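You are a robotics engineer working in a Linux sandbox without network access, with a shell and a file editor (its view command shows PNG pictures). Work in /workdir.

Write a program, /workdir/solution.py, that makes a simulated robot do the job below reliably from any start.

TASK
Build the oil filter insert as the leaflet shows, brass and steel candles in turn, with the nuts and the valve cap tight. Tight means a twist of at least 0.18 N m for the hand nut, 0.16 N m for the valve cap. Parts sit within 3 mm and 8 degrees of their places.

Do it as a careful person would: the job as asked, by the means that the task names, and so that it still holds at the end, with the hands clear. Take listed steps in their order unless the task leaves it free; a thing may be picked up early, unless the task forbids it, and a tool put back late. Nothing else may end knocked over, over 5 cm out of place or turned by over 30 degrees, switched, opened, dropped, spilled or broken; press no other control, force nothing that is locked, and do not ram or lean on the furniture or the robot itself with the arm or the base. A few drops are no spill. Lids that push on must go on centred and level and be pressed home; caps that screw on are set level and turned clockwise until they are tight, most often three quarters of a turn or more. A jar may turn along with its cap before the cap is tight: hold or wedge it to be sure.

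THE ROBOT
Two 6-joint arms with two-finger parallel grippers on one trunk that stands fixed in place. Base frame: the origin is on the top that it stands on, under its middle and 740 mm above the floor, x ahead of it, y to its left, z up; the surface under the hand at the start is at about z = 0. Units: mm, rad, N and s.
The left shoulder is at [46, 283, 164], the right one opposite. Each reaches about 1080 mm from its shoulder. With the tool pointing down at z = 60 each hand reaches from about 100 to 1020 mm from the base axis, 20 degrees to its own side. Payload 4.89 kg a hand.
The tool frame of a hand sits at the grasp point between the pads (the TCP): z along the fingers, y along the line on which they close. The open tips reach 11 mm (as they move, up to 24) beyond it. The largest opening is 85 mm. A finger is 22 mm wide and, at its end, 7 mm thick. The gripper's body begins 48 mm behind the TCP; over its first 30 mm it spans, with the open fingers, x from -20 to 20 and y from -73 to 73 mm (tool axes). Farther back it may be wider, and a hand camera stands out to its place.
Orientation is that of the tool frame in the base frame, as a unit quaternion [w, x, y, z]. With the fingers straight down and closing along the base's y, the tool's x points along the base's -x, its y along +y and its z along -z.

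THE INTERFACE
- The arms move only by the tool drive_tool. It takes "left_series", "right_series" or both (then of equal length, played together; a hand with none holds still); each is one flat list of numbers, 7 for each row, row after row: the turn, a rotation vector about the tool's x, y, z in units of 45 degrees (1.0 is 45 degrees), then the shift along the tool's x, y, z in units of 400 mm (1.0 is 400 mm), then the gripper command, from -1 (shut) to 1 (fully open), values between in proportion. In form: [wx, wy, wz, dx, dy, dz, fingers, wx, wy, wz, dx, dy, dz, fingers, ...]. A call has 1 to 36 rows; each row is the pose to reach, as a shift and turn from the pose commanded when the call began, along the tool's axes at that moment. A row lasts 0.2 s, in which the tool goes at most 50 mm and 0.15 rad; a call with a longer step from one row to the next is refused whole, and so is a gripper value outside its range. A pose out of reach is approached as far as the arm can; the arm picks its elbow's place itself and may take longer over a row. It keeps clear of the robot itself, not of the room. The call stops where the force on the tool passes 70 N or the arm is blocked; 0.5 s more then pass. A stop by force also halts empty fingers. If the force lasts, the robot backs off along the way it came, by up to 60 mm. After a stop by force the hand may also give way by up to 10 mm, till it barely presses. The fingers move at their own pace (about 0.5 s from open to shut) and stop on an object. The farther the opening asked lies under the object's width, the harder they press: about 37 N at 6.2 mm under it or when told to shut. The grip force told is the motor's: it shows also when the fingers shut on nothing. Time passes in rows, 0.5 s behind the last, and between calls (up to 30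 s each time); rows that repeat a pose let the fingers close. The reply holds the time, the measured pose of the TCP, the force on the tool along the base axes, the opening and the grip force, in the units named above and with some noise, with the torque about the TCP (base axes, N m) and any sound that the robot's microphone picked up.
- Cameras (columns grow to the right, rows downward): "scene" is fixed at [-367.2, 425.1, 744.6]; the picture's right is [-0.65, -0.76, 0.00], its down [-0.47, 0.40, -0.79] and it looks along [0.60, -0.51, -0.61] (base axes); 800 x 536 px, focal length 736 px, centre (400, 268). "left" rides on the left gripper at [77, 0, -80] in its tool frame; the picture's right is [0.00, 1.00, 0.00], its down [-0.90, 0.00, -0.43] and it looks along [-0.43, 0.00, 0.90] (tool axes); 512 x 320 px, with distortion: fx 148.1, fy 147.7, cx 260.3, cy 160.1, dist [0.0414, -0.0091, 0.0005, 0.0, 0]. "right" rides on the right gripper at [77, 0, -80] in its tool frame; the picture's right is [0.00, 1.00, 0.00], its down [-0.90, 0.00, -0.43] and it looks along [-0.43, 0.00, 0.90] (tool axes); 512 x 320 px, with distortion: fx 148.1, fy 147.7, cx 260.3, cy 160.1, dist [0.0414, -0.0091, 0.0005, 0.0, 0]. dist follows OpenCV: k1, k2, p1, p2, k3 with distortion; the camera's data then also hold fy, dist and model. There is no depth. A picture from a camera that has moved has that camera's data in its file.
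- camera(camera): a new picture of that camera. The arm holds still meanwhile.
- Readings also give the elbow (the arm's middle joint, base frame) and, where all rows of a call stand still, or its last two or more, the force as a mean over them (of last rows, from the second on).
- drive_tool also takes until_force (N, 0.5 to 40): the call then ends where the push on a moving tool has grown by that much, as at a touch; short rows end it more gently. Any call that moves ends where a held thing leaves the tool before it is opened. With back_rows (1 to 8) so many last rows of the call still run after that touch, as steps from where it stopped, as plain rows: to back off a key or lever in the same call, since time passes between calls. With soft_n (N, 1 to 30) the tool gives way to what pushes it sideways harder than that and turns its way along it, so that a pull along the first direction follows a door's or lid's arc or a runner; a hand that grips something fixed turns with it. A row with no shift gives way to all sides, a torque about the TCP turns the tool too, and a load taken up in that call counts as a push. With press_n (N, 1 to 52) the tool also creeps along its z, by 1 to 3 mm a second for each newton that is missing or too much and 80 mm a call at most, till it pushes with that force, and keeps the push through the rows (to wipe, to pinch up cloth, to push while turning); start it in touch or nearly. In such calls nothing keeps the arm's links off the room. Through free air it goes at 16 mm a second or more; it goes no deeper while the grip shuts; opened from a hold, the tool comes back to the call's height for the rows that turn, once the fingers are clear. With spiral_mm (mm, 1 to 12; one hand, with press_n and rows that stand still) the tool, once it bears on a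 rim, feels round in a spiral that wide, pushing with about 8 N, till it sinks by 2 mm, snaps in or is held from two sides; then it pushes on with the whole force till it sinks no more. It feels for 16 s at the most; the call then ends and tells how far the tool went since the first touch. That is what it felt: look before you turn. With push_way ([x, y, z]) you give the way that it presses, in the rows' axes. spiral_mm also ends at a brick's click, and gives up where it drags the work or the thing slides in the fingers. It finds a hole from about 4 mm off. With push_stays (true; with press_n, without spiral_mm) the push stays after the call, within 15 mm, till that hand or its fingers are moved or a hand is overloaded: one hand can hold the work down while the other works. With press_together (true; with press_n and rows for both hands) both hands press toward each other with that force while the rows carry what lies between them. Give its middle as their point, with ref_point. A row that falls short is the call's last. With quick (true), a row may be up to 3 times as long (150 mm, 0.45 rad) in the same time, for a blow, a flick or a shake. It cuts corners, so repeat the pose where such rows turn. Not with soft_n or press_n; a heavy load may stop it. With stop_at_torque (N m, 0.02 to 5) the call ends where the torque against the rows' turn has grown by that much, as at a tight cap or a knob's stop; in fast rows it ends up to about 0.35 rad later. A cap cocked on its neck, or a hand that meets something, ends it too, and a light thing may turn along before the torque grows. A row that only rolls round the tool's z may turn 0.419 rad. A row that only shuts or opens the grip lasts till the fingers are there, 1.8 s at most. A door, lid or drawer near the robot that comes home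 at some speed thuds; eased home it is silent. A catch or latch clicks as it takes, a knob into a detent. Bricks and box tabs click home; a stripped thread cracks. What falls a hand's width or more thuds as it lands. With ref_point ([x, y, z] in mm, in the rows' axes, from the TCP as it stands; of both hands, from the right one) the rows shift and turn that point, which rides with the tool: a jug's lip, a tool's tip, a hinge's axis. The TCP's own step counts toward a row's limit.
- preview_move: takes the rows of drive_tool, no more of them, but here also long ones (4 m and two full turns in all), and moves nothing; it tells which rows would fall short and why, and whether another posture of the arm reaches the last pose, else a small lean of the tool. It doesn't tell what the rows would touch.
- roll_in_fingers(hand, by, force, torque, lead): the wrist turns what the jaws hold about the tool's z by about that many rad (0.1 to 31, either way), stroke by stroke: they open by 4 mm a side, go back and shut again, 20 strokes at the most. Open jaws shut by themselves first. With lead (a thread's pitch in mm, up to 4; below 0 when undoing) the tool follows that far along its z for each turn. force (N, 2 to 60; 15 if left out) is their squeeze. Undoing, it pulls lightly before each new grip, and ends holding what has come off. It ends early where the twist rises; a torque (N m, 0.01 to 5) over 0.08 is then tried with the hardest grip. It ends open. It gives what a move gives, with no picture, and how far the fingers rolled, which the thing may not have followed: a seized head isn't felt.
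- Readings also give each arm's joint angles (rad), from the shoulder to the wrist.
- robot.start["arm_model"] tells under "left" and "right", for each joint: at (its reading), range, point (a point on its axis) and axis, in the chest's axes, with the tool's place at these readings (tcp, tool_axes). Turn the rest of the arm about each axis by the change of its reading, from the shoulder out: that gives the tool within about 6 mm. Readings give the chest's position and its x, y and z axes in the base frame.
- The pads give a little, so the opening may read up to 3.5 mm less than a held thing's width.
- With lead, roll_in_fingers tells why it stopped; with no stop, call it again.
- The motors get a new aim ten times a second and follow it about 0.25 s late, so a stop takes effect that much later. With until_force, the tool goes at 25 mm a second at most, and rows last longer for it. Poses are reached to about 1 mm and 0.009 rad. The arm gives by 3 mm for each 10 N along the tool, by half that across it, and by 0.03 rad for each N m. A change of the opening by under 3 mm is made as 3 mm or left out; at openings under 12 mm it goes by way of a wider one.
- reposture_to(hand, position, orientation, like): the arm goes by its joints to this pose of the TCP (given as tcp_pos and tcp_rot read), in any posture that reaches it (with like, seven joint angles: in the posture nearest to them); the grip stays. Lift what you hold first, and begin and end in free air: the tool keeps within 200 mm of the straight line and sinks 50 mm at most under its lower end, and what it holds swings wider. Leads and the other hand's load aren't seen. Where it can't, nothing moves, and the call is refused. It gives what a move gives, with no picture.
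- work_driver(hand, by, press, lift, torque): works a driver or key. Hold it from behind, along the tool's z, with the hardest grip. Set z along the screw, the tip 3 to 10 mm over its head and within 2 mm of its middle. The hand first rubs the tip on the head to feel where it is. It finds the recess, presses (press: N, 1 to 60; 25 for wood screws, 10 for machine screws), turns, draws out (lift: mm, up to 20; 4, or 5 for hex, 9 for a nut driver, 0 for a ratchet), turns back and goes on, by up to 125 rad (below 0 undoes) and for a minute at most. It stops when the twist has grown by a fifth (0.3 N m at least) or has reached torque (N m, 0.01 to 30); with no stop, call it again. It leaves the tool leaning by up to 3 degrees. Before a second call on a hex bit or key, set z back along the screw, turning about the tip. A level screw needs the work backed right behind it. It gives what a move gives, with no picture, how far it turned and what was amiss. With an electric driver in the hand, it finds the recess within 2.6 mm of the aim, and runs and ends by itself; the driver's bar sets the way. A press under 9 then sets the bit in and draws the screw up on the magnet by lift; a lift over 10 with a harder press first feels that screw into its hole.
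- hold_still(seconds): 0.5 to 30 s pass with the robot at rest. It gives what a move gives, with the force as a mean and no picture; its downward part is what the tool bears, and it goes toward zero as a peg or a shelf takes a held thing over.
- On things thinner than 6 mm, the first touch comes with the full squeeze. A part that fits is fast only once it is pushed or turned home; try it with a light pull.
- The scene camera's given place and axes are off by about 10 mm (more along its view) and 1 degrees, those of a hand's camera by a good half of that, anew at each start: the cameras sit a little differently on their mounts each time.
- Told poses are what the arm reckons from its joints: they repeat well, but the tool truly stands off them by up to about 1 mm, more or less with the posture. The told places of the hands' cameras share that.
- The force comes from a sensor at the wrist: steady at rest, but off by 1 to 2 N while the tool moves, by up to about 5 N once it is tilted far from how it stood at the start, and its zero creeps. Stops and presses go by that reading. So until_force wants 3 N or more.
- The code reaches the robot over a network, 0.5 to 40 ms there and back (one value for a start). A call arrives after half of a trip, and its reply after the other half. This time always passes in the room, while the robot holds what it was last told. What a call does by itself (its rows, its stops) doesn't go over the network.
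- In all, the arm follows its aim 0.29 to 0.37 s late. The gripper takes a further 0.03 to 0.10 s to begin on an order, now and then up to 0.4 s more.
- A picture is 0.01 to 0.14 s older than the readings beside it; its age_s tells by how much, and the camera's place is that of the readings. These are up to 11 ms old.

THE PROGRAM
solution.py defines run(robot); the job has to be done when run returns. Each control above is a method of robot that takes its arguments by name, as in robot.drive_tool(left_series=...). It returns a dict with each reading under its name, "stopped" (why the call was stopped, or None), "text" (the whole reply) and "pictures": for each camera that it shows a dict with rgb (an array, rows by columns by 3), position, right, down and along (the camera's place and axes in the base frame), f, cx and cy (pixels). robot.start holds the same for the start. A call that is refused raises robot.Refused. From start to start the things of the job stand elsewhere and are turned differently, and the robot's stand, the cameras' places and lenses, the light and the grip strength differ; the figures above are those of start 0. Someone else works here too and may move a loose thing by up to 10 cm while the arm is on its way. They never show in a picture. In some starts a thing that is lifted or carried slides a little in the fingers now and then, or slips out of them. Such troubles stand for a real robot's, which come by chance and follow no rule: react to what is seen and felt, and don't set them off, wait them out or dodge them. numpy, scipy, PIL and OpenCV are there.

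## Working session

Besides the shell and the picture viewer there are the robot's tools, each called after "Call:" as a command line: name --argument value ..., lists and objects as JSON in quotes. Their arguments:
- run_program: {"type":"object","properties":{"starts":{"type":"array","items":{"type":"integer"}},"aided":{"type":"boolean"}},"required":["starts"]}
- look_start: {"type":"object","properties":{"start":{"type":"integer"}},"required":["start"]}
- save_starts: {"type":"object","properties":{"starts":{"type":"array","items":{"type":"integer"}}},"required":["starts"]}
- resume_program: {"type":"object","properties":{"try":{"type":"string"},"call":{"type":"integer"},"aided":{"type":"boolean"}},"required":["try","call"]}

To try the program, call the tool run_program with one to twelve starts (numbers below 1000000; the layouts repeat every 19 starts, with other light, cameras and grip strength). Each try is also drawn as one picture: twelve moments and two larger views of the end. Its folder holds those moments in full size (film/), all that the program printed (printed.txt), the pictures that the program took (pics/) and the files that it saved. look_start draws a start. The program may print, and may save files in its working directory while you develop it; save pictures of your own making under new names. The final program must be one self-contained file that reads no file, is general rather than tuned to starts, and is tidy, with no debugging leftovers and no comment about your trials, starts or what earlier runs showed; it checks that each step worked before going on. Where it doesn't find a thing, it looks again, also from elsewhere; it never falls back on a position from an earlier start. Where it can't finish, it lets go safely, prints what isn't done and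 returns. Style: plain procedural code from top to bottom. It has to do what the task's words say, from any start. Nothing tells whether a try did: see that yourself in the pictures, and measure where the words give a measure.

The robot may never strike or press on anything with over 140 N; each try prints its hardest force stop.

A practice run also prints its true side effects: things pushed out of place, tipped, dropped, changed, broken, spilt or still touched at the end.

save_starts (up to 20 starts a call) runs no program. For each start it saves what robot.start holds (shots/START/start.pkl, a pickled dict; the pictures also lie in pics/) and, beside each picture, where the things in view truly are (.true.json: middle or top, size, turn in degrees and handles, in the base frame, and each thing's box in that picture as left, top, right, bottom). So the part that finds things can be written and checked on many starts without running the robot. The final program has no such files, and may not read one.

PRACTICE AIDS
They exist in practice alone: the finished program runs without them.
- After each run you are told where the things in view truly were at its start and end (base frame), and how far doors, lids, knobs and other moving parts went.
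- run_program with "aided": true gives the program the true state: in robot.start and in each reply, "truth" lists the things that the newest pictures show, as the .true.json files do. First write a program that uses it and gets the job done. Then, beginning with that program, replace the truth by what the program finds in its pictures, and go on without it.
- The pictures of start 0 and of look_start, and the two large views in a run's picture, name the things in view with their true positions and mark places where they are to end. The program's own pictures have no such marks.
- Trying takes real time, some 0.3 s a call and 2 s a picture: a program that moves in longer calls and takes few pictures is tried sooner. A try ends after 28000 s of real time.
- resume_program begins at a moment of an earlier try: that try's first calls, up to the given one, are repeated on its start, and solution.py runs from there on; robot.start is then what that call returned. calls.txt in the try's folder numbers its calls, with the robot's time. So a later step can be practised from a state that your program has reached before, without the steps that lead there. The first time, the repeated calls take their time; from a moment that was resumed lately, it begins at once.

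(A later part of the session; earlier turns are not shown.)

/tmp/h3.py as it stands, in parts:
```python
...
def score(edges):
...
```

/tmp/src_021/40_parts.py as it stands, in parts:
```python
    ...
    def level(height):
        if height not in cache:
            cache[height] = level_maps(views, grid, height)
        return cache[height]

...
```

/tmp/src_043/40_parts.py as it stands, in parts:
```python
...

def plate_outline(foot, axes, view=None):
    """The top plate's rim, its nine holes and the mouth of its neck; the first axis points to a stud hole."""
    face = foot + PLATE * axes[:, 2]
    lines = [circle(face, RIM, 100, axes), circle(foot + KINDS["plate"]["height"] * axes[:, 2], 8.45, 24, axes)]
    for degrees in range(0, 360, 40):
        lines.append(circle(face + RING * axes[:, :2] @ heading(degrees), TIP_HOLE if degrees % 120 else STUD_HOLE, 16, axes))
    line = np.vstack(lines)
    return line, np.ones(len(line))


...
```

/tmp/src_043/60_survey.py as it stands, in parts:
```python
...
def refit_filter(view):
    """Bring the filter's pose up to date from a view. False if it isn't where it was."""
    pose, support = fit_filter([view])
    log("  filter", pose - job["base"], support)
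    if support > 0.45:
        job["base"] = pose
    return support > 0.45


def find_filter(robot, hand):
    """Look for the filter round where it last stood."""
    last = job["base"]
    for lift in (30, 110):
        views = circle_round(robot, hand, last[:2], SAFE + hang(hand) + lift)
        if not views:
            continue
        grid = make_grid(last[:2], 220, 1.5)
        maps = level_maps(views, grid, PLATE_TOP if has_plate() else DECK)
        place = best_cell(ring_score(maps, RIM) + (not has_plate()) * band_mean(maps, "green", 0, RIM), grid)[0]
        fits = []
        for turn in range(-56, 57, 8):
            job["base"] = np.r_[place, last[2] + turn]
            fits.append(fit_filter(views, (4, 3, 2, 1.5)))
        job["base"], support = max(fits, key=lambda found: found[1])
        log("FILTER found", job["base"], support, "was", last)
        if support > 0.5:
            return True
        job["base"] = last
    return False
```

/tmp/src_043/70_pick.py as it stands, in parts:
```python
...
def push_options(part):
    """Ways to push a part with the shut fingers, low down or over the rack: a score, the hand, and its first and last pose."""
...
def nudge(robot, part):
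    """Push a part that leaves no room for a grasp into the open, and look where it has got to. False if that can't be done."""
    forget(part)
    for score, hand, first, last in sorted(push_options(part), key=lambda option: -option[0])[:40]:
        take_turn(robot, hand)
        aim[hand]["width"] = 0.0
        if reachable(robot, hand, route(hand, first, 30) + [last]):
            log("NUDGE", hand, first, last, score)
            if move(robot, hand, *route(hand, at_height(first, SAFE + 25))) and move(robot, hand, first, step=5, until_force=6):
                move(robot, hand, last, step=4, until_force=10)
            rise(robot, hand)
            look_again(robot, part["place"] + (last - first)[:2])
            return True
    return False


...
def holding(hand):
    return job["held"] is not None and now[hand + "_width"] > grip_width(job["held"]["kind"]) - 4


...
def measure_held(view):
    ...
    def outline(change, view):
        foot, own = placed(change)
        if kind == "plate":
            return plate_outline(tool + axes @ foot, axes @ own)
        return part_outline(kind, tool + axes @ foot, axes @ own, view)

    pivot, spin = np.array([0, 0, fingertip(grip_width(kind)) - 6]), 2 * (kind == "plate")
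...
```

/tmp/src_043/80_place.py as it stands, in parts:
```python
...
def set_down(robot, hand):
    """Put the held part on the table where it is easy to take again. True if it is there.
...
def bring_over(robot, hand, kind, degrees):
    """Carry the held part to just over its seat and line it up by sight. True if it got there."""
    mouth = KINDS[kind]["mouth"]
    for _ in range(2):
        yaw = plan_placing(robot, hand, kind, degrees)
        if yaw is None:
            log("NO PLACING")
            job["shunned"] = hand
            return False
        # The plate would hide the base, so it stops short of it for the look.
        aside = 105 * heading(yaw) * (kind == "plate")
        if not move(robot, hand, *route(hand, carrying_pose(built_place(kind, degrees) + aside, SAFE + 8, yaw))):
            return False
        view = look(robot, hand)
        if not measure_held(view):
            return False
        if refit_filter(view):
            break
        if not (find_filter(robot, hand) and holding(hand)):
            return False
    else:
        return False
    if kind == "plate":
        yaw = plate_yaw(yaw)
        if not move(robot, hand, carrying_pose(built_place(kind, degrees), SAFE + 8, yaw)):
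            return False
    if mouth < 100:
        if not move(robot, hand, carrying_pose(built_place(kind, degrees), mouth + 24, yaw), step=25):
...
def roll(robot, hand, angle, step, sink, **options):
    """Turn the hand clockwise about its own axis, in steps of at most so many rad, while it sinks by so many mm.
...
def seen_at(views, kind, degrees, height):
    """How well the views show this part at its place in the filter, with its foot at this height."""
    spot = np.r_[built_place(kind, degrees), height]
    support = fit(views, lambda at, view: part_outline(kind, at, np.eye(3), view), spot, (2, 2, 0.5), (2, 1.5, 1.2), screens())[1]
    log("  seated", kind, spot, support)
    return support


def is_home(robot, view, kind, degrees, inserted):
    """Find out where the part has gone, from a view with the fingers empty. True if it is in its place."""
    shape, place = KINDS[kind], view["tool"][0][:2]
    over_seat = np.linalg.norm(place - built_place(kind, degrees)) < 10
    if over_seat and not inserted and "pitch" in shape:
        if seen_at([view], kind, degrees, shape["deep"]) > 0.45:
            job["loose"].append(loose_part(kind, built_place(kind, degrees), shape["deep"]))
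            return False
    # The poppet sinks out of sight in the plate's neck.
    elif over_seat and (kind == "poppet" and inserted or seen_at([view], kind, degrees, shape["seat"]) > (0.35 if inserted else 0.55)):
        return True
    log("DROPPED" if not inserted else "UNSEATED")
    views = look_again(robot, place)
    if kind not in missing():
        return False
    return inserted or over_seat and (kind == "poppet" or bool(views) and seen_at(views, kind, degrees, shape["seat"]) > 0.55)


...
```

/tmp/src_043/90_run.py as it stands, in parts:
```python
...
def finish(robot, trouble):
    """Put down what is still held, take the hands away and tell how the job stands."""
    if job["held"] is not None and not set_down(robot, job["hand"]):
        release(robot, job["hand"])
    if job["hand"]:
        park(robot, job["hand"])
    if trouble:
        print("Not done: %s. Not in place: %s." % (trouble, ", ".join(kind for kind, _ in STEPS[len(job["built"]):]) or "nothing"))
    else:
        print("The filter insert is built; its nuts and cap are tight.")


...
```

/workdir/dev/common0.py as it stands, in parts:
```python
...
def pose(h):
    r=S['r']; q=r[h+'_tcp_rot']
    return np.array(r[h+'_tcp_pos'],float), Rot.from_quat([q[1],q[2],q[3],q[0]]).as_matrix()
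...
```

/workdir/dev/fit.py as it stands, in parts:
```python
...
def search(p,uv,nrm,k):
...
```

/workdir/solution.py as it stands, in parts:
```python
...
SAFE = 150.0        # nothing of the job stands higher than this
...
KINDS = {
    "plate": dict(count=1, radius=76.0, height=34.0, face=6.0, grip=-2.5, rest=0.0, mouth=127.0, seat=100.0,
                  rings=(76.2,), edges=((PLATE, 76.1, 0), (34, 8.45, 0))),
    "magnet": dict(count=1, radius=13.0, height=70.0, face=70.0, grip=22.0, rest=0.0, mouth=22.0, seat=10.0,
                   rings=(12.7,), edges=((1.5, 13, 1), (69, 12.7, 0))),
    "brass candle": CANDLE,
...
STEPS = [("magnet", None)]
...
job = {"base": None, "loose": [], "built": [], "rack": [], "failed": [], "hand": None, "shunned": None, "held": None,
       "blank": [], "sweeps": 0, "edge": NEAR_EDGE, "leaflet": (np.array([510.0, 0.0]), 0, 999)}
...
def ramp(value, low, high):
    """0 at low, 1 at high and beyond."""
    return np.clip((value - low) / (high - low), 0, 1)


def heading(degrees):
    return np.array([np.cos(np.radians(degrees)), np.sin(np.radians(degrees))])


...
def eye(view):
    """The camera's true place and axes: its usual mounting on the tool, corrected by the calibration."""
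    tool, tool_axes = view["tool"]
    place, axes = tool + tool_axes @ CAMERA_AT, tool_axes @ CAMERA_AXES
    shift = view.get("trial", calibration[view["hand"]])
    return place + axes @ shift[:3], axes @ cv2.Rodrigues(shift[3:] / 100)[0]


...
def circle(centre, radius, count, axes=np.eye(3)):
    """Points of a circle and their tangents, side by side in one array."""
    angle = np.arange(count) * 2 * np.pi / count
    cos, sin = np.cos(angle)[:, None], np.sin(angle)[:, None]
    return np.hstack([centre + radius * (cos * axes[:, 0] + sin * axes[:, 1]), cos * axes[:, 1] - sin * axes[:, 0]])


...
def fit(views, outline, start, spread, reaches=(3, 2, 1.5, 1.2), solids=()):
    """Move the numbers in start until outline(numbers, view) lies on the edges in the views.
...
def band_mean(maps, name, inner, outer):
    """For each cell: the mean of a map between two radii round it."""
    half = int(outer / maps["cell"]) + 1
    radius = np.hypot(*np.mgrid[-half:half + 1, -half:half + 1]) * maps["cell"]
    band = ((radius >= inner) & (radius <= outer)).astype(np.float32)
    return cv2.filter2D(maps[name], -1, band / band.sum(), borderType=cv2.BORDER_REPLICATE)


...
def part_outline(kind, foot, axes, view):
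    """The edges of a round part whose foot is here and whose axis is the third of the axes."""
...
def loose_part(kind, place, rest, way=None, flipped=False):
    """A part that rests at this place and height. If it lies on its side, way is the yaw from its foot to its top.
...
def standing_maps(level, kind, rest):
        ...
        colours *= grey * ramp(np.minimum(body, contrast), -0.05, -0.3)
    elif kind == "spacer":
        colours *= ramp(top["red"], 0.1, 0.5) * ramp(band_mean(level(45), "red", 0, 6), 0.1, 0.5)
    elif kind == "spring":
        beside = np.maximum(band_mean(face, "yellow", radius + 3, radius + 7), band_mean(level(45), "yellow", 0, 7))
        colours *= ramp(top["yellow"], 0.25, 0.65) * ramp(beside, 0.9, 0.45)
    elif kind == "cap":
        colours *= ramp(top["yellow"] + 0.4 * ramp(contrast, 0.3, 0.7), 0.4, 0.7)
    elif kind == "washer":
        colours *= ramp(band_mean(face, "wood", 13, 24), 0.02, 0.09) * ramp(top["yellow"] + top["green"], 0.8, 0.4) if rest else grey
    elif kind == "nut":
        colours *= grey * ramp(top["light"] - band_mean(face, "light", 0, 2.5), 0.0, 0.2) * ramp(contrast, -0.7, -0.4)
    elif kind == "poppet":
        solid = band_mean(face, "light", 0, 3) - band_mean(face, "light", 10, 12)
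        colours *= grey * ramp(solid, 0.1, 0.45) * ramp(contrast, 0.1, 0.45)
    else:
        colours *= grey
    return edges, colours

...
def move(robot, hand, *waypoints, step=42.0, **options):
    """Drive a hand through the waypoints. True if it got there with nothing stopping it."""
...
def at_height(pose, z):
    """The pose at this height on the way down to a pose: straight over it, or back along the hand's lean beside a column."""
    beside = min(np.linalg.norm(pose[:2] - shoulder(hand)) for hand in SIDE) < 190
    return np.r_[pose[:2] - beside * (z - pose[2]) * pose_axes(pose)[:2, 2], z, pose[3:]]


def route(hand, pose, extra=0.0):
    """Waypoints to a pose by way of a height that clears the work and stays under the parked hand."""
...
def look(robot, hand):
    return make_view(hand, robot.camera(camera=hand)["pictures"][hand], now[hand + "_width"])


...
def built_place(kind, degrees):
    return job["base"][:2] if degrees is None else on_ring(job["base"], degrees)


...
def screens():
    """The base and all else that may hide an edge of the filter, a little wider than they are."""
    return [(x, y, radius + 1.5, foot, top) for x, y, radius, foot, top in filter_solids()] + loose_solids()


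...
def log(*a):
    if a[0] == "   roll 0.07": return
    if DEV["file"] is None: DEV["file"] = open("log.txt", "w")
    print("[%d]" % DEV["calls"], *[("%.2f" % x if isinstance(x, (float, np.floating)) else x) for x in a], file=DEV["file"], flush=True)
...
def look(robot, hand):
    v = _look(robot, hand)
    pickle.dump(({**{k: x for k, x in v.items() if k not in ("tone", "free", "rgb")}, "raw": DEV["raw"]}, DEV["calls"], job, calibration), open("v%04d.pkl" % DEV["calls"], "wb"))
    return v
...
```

```bash
cd /workdir && python3 - <<'E'
p='src/60_survey.py'; s=open(p).read()
s=s.replace('''    if support > 0.45:
        job["base"] = pose
    return support > 0.45
''','''    if support < 0.38:
        return False
    job["base"] = pose
    return True
''')
s=s.replace('''        log("FILTER found", job["base"], support, "was", last)
        if support > 0.5:''','''        log("FILTER found", job["base"], support, "was", last)
        if support > 0.42:''')
open(p,'w').write(s)
p='src/80_place.py'; s=open(p).read()
s=s.replace('''        # The plate would hide the base, so it stops short of it for the look.
''','''        # The plate would hide the base, so it stops short of it for the look, and is put down for a search.
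''')
s=s.replace('''            break
        if not (find_filter(robot, hand) and holding(hand)):''','''            break
        if kind == "plate":
            set_down(robot, hand)
        if not (find_filter(robot, hand) and holding(hand)):''')
open(p,'w').write(s)
p='src/70_pick.py'; s=open(p).read()
s=s.replace('''    for score, hand, first, last in sorted(push_options(part)''','''    for _, hand, first, last in sorted(push_options(part)''').replace('log("NUDGE", hand, first, last, score)','log("NUDGE", hand, first, last)')
open(p,'w').write(s)
E
cat > clean.sh <<'E'
#!/bin/bash
cd /workdir; cat src/[0-9]*.py | grep -vE '^\s*(log\(|checkpoint\(\))' | python3 -c "
import sys,re
s=sys.stdin.read()
s=re.sub(r'\n+(# -{20,} )', r'\n\n\n\1', s)
sys.stdout.write(s)" > solution.py
E
chmod +x clean.sh; ./clean.sh; python3 -c "import solution"; wc -l solution.py; grep -n -E "\blog\(|checkpoint|pickle|open\(|truth" solution.py; python3 -m pyflakes solution.py 2>&1 | head; awk 'length>130{print FILENAME": "FNR": "length}' solution.py
python3 - <<'E'
import ast,re
src=open('/workdir/solution.py').read(); t=ast.parse(src)
for f in [n for n in ast.walk(t) if isinstance(n,ast.FunctionDef)]:
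    if len(re.findall(r'\b'+f.name+r'\b',src))<2: print('unused function',f.name)
    st={n.id for n in ast.walk(f) if isinstance(n,ast.Name) and isinstance(n.ctx,ast.Store)}|{a.arg for a in f.args.args}
    ld={n.id for n in ast.walk(f) if isinstance(n,ast.Name) and isinstance(n.ctx,ast.Load)}
    if st-ld-{'_'}: print(f.name,'unused',st-ld-{'_'})
for n in t.body:
    if isinstance(n,ast.Assign):
        for x in ast.walk(n.targets[0]):
            if isinstance(x,ast.Name) and len(re.findall(r'\b'+x.id+r'\b',src))<2: print('unused const',x.id)
E
```

```text
1692 solution.py
135:        colours = np.log(sample(rgb, pixels)[sample(view["free"], pixels) > 0.99] + 8)
185:    r, g, b = (np.log(rgb[..., k] + 8) for k in range(3))
python3.13: No module named pyflakes
solution.py: 523: 133
solution.py: 543: 131
solution.py: 549: 135
solution.py: 736: 131
solution.py: 832: 132
solution.py: 1623: 135
solution.py: 1682: 131
base_outline unused {'view'}
plate_outline unused {'view'}
built_place unused {'kind'}
filter_outline unused {'view'}
```

```bash
cd /workdir && sed -i -E 's/built_place\((kind|"[a-z]+"), /built_place(/g' src/*.py && grep -n "built_place(" src/*.py | grep -v "built_place(degrees)"; python3 - <<'E'
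def sub(p,a,b):
    s=open(p).read(); assert a in s,(p,a); open(p,'w').write(s.replace(a,b))
sub('src/40_parts.py','def plate_outline(foot, axes, view=None):','def plate_outline(foot, axes):')
sub('src/90_run.py','''    if job["held"] is not None and not set_down(robot, job["hand"]):
        release''','''    if job["held"] is not None:
        set_down(robot, job["hand"])
    if job["held"] is not None:
        release''')
sub('src/90_run.py','''        print("Not done: %s. Not in place: %s." % (trouble, ", ".join(kind for kind, _ in STEPS[len(job["built"]):]) or "nothing"))
''','''        left_over = ", ".join(kind for kind, _ in STEPS[len(job["built"]):])
        print("Not done: %s. Not in place: %s." % (trouble, left_over or "nothing"))
''')
E
./clean.sh; awk 'length>126{print FNR": "$0}' solution.py
```

```text
53:                 edges=((3.2, 13, 1), (14, 12.8, 0), (13.6, 4, 0)), under=((0, 4, 0), (0, 9.5, 0), (3.5, 12.9, 0), (14, 13, 1))),
474:     attitudes = [(None, False), (None, "under" in KINDS[kind])] + [(way, False) for way in range(0, 360, 20) if kind != "washer"]
508:         colours *= ramp(band_mean(level(45), "yellow", 0, 7), 0.2, 0.6) * ramp(band_mean(level(75), "yellow", 0, 7), 0.05, 0.2)
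523:         colours *= ramp(band_mean(face, "wood", 13, 24), 0.02, 0.09) * ramp(top["yellow"] + top["green"], 0.8, 0.4) if rest else grey
543:         score = cv2.filter2D(np.dstack([maps["cos"], maps["sin"]]) @ heading(2 * way), -1, pattern, borderType=cv2.BORDER_CONSTANT)
549:     colours = ramp(own[kind], 0.2, 0.5) if kind in own else ramp(body["red"] + body["yellow"] + body["green"] + body["wood"], 0.7, 0.3)
576:                     part, support = fit_loose(nearest_views(views, grid[cell]), loose_part(kind, grid[cell], rest, way), taken,
578:                     yield part, (0.8 if way is not None and part["doubt"] else 1) * np.sqrt(score[cell] * colours[cell] * support)
736:         hull = np.vstack([hull, circle(job["held"]["foot"], KINDS[job["held"]["kind"]]["radius"], 24, job["held"]["axes"])[:, :3]])
832:     for x, y, z in (((45, 105), (-25, 25), (-66, -110)), ((-38, 38), (-55, 55), (-70, -130)), ((-40, 40), (-40, 40), (-130, -230))):
1170:         failed = [grasp[0] for place, grasp in job["failed"] if grasp[1] == pitch and np.linalg.norm(place - part["place"]) < 8]
1240:             yield max([grasp[0] for grasp in grasps], default=-20) - length / 50, part["place"] + back * way, (length + 8) * way
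1244:     """Ways to push a part with the shut fingers, low down or over the rack: a score, the hand, and its first and last pose."""
1258:     """Push a part that leaves no room for a grasp into the open, and look where it has got to. False if that can't be done."""
1264:             if move(robot, hand, *route(hand, at_height(first, SAFE + 25))) and move(robot, hand, first, step=5, until_force=6):
1294:         job["held"] = {"kind": kind, "foot": foot, "axes": own, "taken": (foot, own), "askew": own[2, 2] > -0.99 or grasp[2] != 0}
1556:                 to_go = min(to_go - roll(robot, hand, -5.8, 0.41, -lead, stop_at_torque=0.5)[0], 2 * np.pi * KINDS[kind]["turns"])
1610:     support = fit(views, lambda at, view: part_outline(kind, at, np.eye(3), view), spot, (2, 2, 0.5), (2, 1.5, 1.2), screens())[1]
1623:     elif over_seat and (kind == "poppet" and inserted or seen_at([view], kind, degrees, shape["seat"]) > (0.35 if inserted else 0.55)):
```

```bash
cd /workdir && cp solution.py /tmp/before.py && python3 - <<'E'
import glob
def sub(a,b):
    for p in glob.glob('src/*.py'):
        s=open(p).read()
        if a in s:
            open(p,'w').write(s.replace(a,b)); return
    raise SystemExit('missing '+a)
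sub('(13.6, 4, 0)), under=((0, 4, 0)','(13.6, 4, 0)),\n                under=((0, 4, 0)')
sub('''KINDS[kind])] + [(way, False) for way in range(0, 360, 20) if kind != "washer"]''','''KINDS[kind])]
    attitudes += [(way, False) for way in range(0, 360, 20) if kind != "washer"]''')
sub('''0.2, 0.6) * ramp(band_mean(level(75), "yellow", 0, 7), 0.05, 0.2)''','''0.2, 0.6)
        colours *= ramp(band_mean(level(75), "yellow", 0, 7), 0.05, 0.2)''')
sub('''    elif kind == "washer":
        colours *= ramp(band_mean(face, "wood", 13, 24), 0.02, 0.09) * ramp(top["yellow"] + top["green"], 0.8, 0.4) if rest else grey
''','''    elif kind == "washer" and rest:
        colours *= ramp(band_mean(face, "wood", 13, 24), 0.02, 0.09) * ramp(top["yellow"] + top["green"], 0.8, 0.4)
''')
sub('''heading(2 * way), -1, pattern, borderType=cv2.BORDER_CONSTANT)''','''heading(2 * way), -1, pattern,
                             borderType=cv2.BORDER_CONSTANT)''')
sub('''    colours = ramp(own[kind], 0.2, 0.5) if kind in own else ramp(body["red"] + body["yellow"] + body["green"] + body["wood"], 0.7, 0.3)
''','''    grey = ramp(body["red"] + body["yellow"] + body["green"] + body["wood"], 0.7, 0.3)
    colours = ramp(own[kind], 0.2, 0.5) if kind in own else grey
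''')
sub('''loose_part(kind, grid[cell], rest, way), taken,
                                              (2, 1.5''','''loose_part(kind, grid[cell], rest, way),
                                              taken, (2, 1.5''')
sub('''                    yield part, (0.8 if way is not None and part["doubt"] else 1) * np.sqrt(score[cell] * colours[cell] * support)
''','''                    odds = 0.8 if way is not None and part["doubt"] else 1
                    yield part, odds * np.sqrt(score[cell] * colours[cell] * support)
''')
sub('''        hull = np.vstack([hull, circle(job["held"]["foot"], KINDS[job["held"]["kind"]]["radius"], 24, job["held"]["axes"])[:, :3]])
''','''        rim = circle(job["held"]["foot"], KINDS[job["held"]["kind"]]["radius"], 24, job["held"]["axes"])
        hull = np.vstack([hull, rim[:, :3]])
''')
sub('''(-70, -130)), ((-40, 40)''','''(-70, -130)),
                    ((-40, 40)''')
sub('''for place, grasp in job["failed"] if grasp[1]''','''for place, grasp in job["failed"]
                  if grasp[1]''')
sub('''            yield max([grasp[0] for grasp in grasps], default=-20) - length / 50, part["place"] + back * way, (length + 8) * way
''','''            score = max([grasp[0] for grasp in grasps], default=-20) - length / 50
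            yield score, part["place"] + back * way, (length + 8) * way
''')
sub('''low down or over the rack: a score, the hand, and its first and last pose."""''','''low down or over the rack: score, hand, first and last pose."""''')
sub('''into the open, and look where it has got to. False if that can't be done."""''','''into the open, and look where it has got to. True if that was tried."""''')
sub('''            if move(robot, hand, *route(hand, at_height(first, SAFE + 25))) and move(robot, hand, first, step=5, until_force=6):
''','''            if (move(robot, hand, *route(hand, at_height(first, SAFE + 25)))
                    and move(robot, hand, first, step=5, until_force=6)):
''')
sub('''"taken": (foot, own), "askew"''','''"taken": (foot, own),
                       "askew"''')
sub('''                to_go = min(to_go - roll(robot, hand, -5.8, 0.41, -lead, stop_at_torque=0.5)[0], 2 * np.pi * KINDS[kind]["turns"])
''','''                turned = roll(robot, hand, -5.8, 0.41, -lead, stop_at_torque=0.5)[0]
                to_go = min(to_go - turned, 2 * np.pi * KINDS[kind]["turns"])
''')
sub('''    support = fit(views, lambda at, view: part_outline(kind, at, np.eye(3), view), spot, (2, 2, 0.5), (2, 1.5, 1.2), screens())[1]
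''','''    _, support = fit(views, lambda at, view: part_outline(kind, at, np.eye(3), view), spot,
                     (2, 2, 0.5), (2, 1.5, 1.2), screens())
''')
s=open('src/80_place.py').read()
a=s.index('    if over_seat and not inserted and "pitch" in shape:'); b=s.index('    log("DROPPED"')
s=s[:a]+'''    if over_seat and not inserted and "pitch" in shape:
        if seen_at([view], kind, degrees, shape["deep"]) > 0.45:
            job["loose"].append(loose_part(kind, built_place(degrees), shape["deep"]))
            return False
    elif over_seat:
        # The poppet sinks out of sight in the plate's neck.
        if kind == "poppet" and inserted or seen_at([view], kind, degrees, shape["seat"]) > (0.35 if inserted else 0.55):
            return True
'''+s[b:]
open('src/80_place.py','w').write(s)
E
./clean.sh; python3 -c "import solution"; awk 'length>126{print FNR": "$0}' solution.py; diff <(python3 -c "import ast;print(ast.unparse(ast.parse(open('/tmp/before.py').read())))") <(python3 -c "import ast;print(ast.unparse(ast.parse(open('solution.py').read())))") | cut -c1-170; sed -n '/^def is_home/,$p' solution.py; rm -rf /tmp/src_044; cp -r src /tmp/src_044; cp solution.py /tmp/solution_044.py
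```

```text
370c370,371
<     attitudes = [(None, False), (None, 'under' in KINDS[kind])] + [(way, False) for way in range(0, 360, 20) if kind != 'washer']
---
>     attitudes = [(None, False), (None, 'under' in KINDS[kind])]
>     attitudes += [(way, False) for way in range(0, 360, 20) if kind != 'washer']
401c402,403
<         colours *= ramp(band_mean(level(45), 'yellow', 0, 7), 0.2, 0.6) * ramp(band_mean(level(75), 'yellow', 0, 7), 0.05, 0.2)
---
>         colours *= ramp(band_mean(level(45), 'yellow', 0, 7), 0.2, 0.6)
>         colours *= ramp(band_mean(level(75), 'yellow', 0, 7), 0.05, 0.2)
415,416c417,418
<     elif kind == 'washer':
<         colours *= ramp(band_mean(face, 'wood', 13, 24), 0.02, 0.09) * ramp(top['yellow'] + top['green'], 0.8, 0.4) if rest else grey
---
>     elif kind == 'washer' and rest:
>         colours *= ramp(band_mean(face, 'wood', 13, 24), 0.02, 0.09) * ramp(top['yellow'] + top['green'], 0.8, 0.4)
441c443,444
<     colours = ramp(own[kind], 0.2, 0.5) if kind in own else ramp(body['red'] + body['yellow'] + body['green'] + body['wood'], 0.7, 0.3)
---
>     grey = ramp(body['red'] + body['yellow'] + body['green'] + body['wood'], 0.7, 0.3)
>     colours = ramp(own[kind], 0.2, 0.5) if kind in own else grey
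468c471,472
<                     yield (part, (0.8 if way is not None and part['doubt'] else 1) * np.sqrt(score[cell] * colours[cell] * support))
---
>                     odds = 0.8 if way is not None and part['doubt'] else 1
>                     yield (part, odds * np.sqrt(score[cell] * colours[cell] * support))
600c604,605
<         hull = np.vstack([hull, circle(job['held']['foot'], KINDS[job['held']['kind']]['radius'], 24, job['held']['axes'])[:, :3]])
---
>         rim = circle(job['held']['foot'], KINDS[job['held']['kind']]['radius'], 24, job['held']['axes'])
>         hull = np.vstack([hull, rim[:, :3]])
1040c1045,1046
<             yield (max([grasp[0] for grasp in grasps], default=-20) - length / 50, part['place'] + back * way, (length + 8) * way)
---
>             score = max([grasp[0] for grasp in grasps], default=-20) - length / 50
>             yield (score, part['place'] + back * way, (length + 8) * way)
1043c1049
<     """Ways to push a part with the shut fingers, low down or over the rack: a score, the hand, and its first and last pose."""
---
>     """Ways to push a part with the shut fingers, low down or over the rack: score, hand, first and last pose."""
1056c1062
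<     """Push a part that leaves no room for a grasp into the open, and look where it has got to. False if that can't be done."""
---
>     """Push a part that leaves no room for a grasp into the open, and look where it has got to. True if that was tried."""
1324c1330,1331
<                 to_go = min(to_go - roll(robot, hand, -5.8, 0.41, -lead, stop_at_torque=0.5)[0], 2 * np.pi * KINDS[kind]['turns'])
---
>                 turned = roll(robot, hand, -5.8, 0.41, -lead, stop_at_torque=0.5)[0]
>                 to_go = min(to_go - turned, 2 * np.pi * KINDS[kind]['turns'])
1370c1377
<     support = fit(views, lambda at, view: part_outline(kind, at, np.eye(3), view), spot, (2, 2, 0.5), (2, 1.5, 1.2), screens())[1]
---
>     _, support = fit(views, lambda at, view: part_outline(kind, at, np.eye(3), view), spot, (2, 2, 0.5), (2, 1.5, 1.2), screens())
1381,1382c1388,1390
<     elif over_seat and (kind == 'poppet' and inserted or seen_at([view], kind, degrees, shape['seat']) > (0.35 if inserted else 0.55)):
<         return True
---
>     elif over_seat:
>         if kind == 'poppet' and inserted or seen_at([view], kind, degrees, shape['seat']) > (0.35 if inserted else 0.55):
>             return True
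def is_home(robot, view, kind, degrees, inserted):
    """Find out where the part has gone, from a view with the fingers empty. True if it is in its place."""
    shape, place = KINDS[kind], view["tool"][0][:2]
    over_seat = np.linalg.norm(place - built_place(degrees)) < 10
    if over_seat and not inserted and "pitch" in shape:
        if seen_at([view], kind, degrees, shape["deep"]) > 0.45:
            job["loose"].append(loose_part(kind, built_place(degrees), shape["deep"]))
            return False
    elif over_seat:
        # The poppet sinks out of sight in the plate's neck.
        if kind == "poppet" and inserted or seen_at([view], kind, degrees, shape["seat"]) > (0.35 if inserted else 0.55):
            return True
    views = look_again(robot, place)
    if kind not in missing():
        return False
    return inserted or over_seat and (kind == "poppet" or bool(views) and seen_at(views, kind, degrees, shape["seat"]) > 0.55)


def fit_part(robot, kind, degrees):
    """Fetch a part and put it in its place, trying again where that fails. True if it is home."""
    threaded = "pitch" in KINDS[kind]
    for _ in range(10):
        inserted = fetch(robot, kind) and bring_over(robot, job["hand"], kind, degrees) and insert(robot, job["hand"], kind)
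        hand = job["hand"]
        tight = inserted and threaded and screw_on(robot, hand, kind, degrees)
        if not inserted and holding(hand):
            rise(robot, hand)
            set_down(robot, hand)
        if inserted or job["held"] and not holding(hand):
            release(robot, hand)
            view = look(robot, hand)
            if is_home(robot, view, kind, degrees, inserted):
                job["built"].append((kind, degrees))
                job["shunned"] = None
                refit_filter(view)
                return not threaded or tight or retighten(robot, kind, degrees)
    return False


# ---------------------------------------------------------------- the job

def begin(robot):
    now.update(robot.start)
    for hand in SIDE:
        aim[hand] = {"width": 85.2}
        adopt_readings(hand)
    for hand in sorted(SIDE, key=lambda hand: aim[hand]["pose"][1] * SIDE[hand]):
        park(robot, hand)
    return survey(robot)


def build(robot):
    """Take the leaflet's steps in their order. Gives what went wrong, or None."""
    for kind, degrees in STEPS[len(job["built"]):]:
        if not fit_part(robot, kind, degrees):
            return "a %s could not be fitted" % kind
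        # Each nut draws the plate down a little and so eases the others.
        if (kind, degrees) == ("nut", 240) and not all([retighten(robot, "nut", nut) for nut in (0, 120, 240)]):
            return "a nut could not be tightened"
    return None


def finish(robot, trouble):
    """Put down what is still held, take the hands away and tell how the job stands."""
    if job["held"] is not None:
        set_down(robot, job["hand"])
    if job["held"] is not None:
        release(robot, job["hand"])
    if job["hand"]:
        park(robot, job["hand"])
    if trouble:
        left_over = ", ".join(kind for kind, _ in STEPS[len(job["built"]):])
        print("Not done: %s. Not in place: %s." % (trouble, left_over or "nothing"))
    else:
        print("The filter insert is built; its nuts and cap are tight.")


def run(robot):
    try:
        trouble = build(robot) if begin(robot) else "the filter base was not found"
    except robot.Refused as refusal:
        trouble = "a move was refused (%s)" % refusal
    finish(robot, trouble)
```

```bash
cd /workdir && sed -i 's|^sys.stdout.write(s)|s=s.replace(\\"in STEPS[len(job[\\\\\\"built\\\\\\"]):]:\\", \\"in STEPS:\\")\nsys.stdout.write(s)|' clean.sh && ./clean.sh && diff /tmp/solution_044.py solution.py; python3 -c "import solution" && cp solution.py /tmp/solution_044.py
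```

```text
1681c1681
<     for kind, degrees in STEPS[len(job["built"]):]:
---
>     for kind, degrees in STEPS:
```

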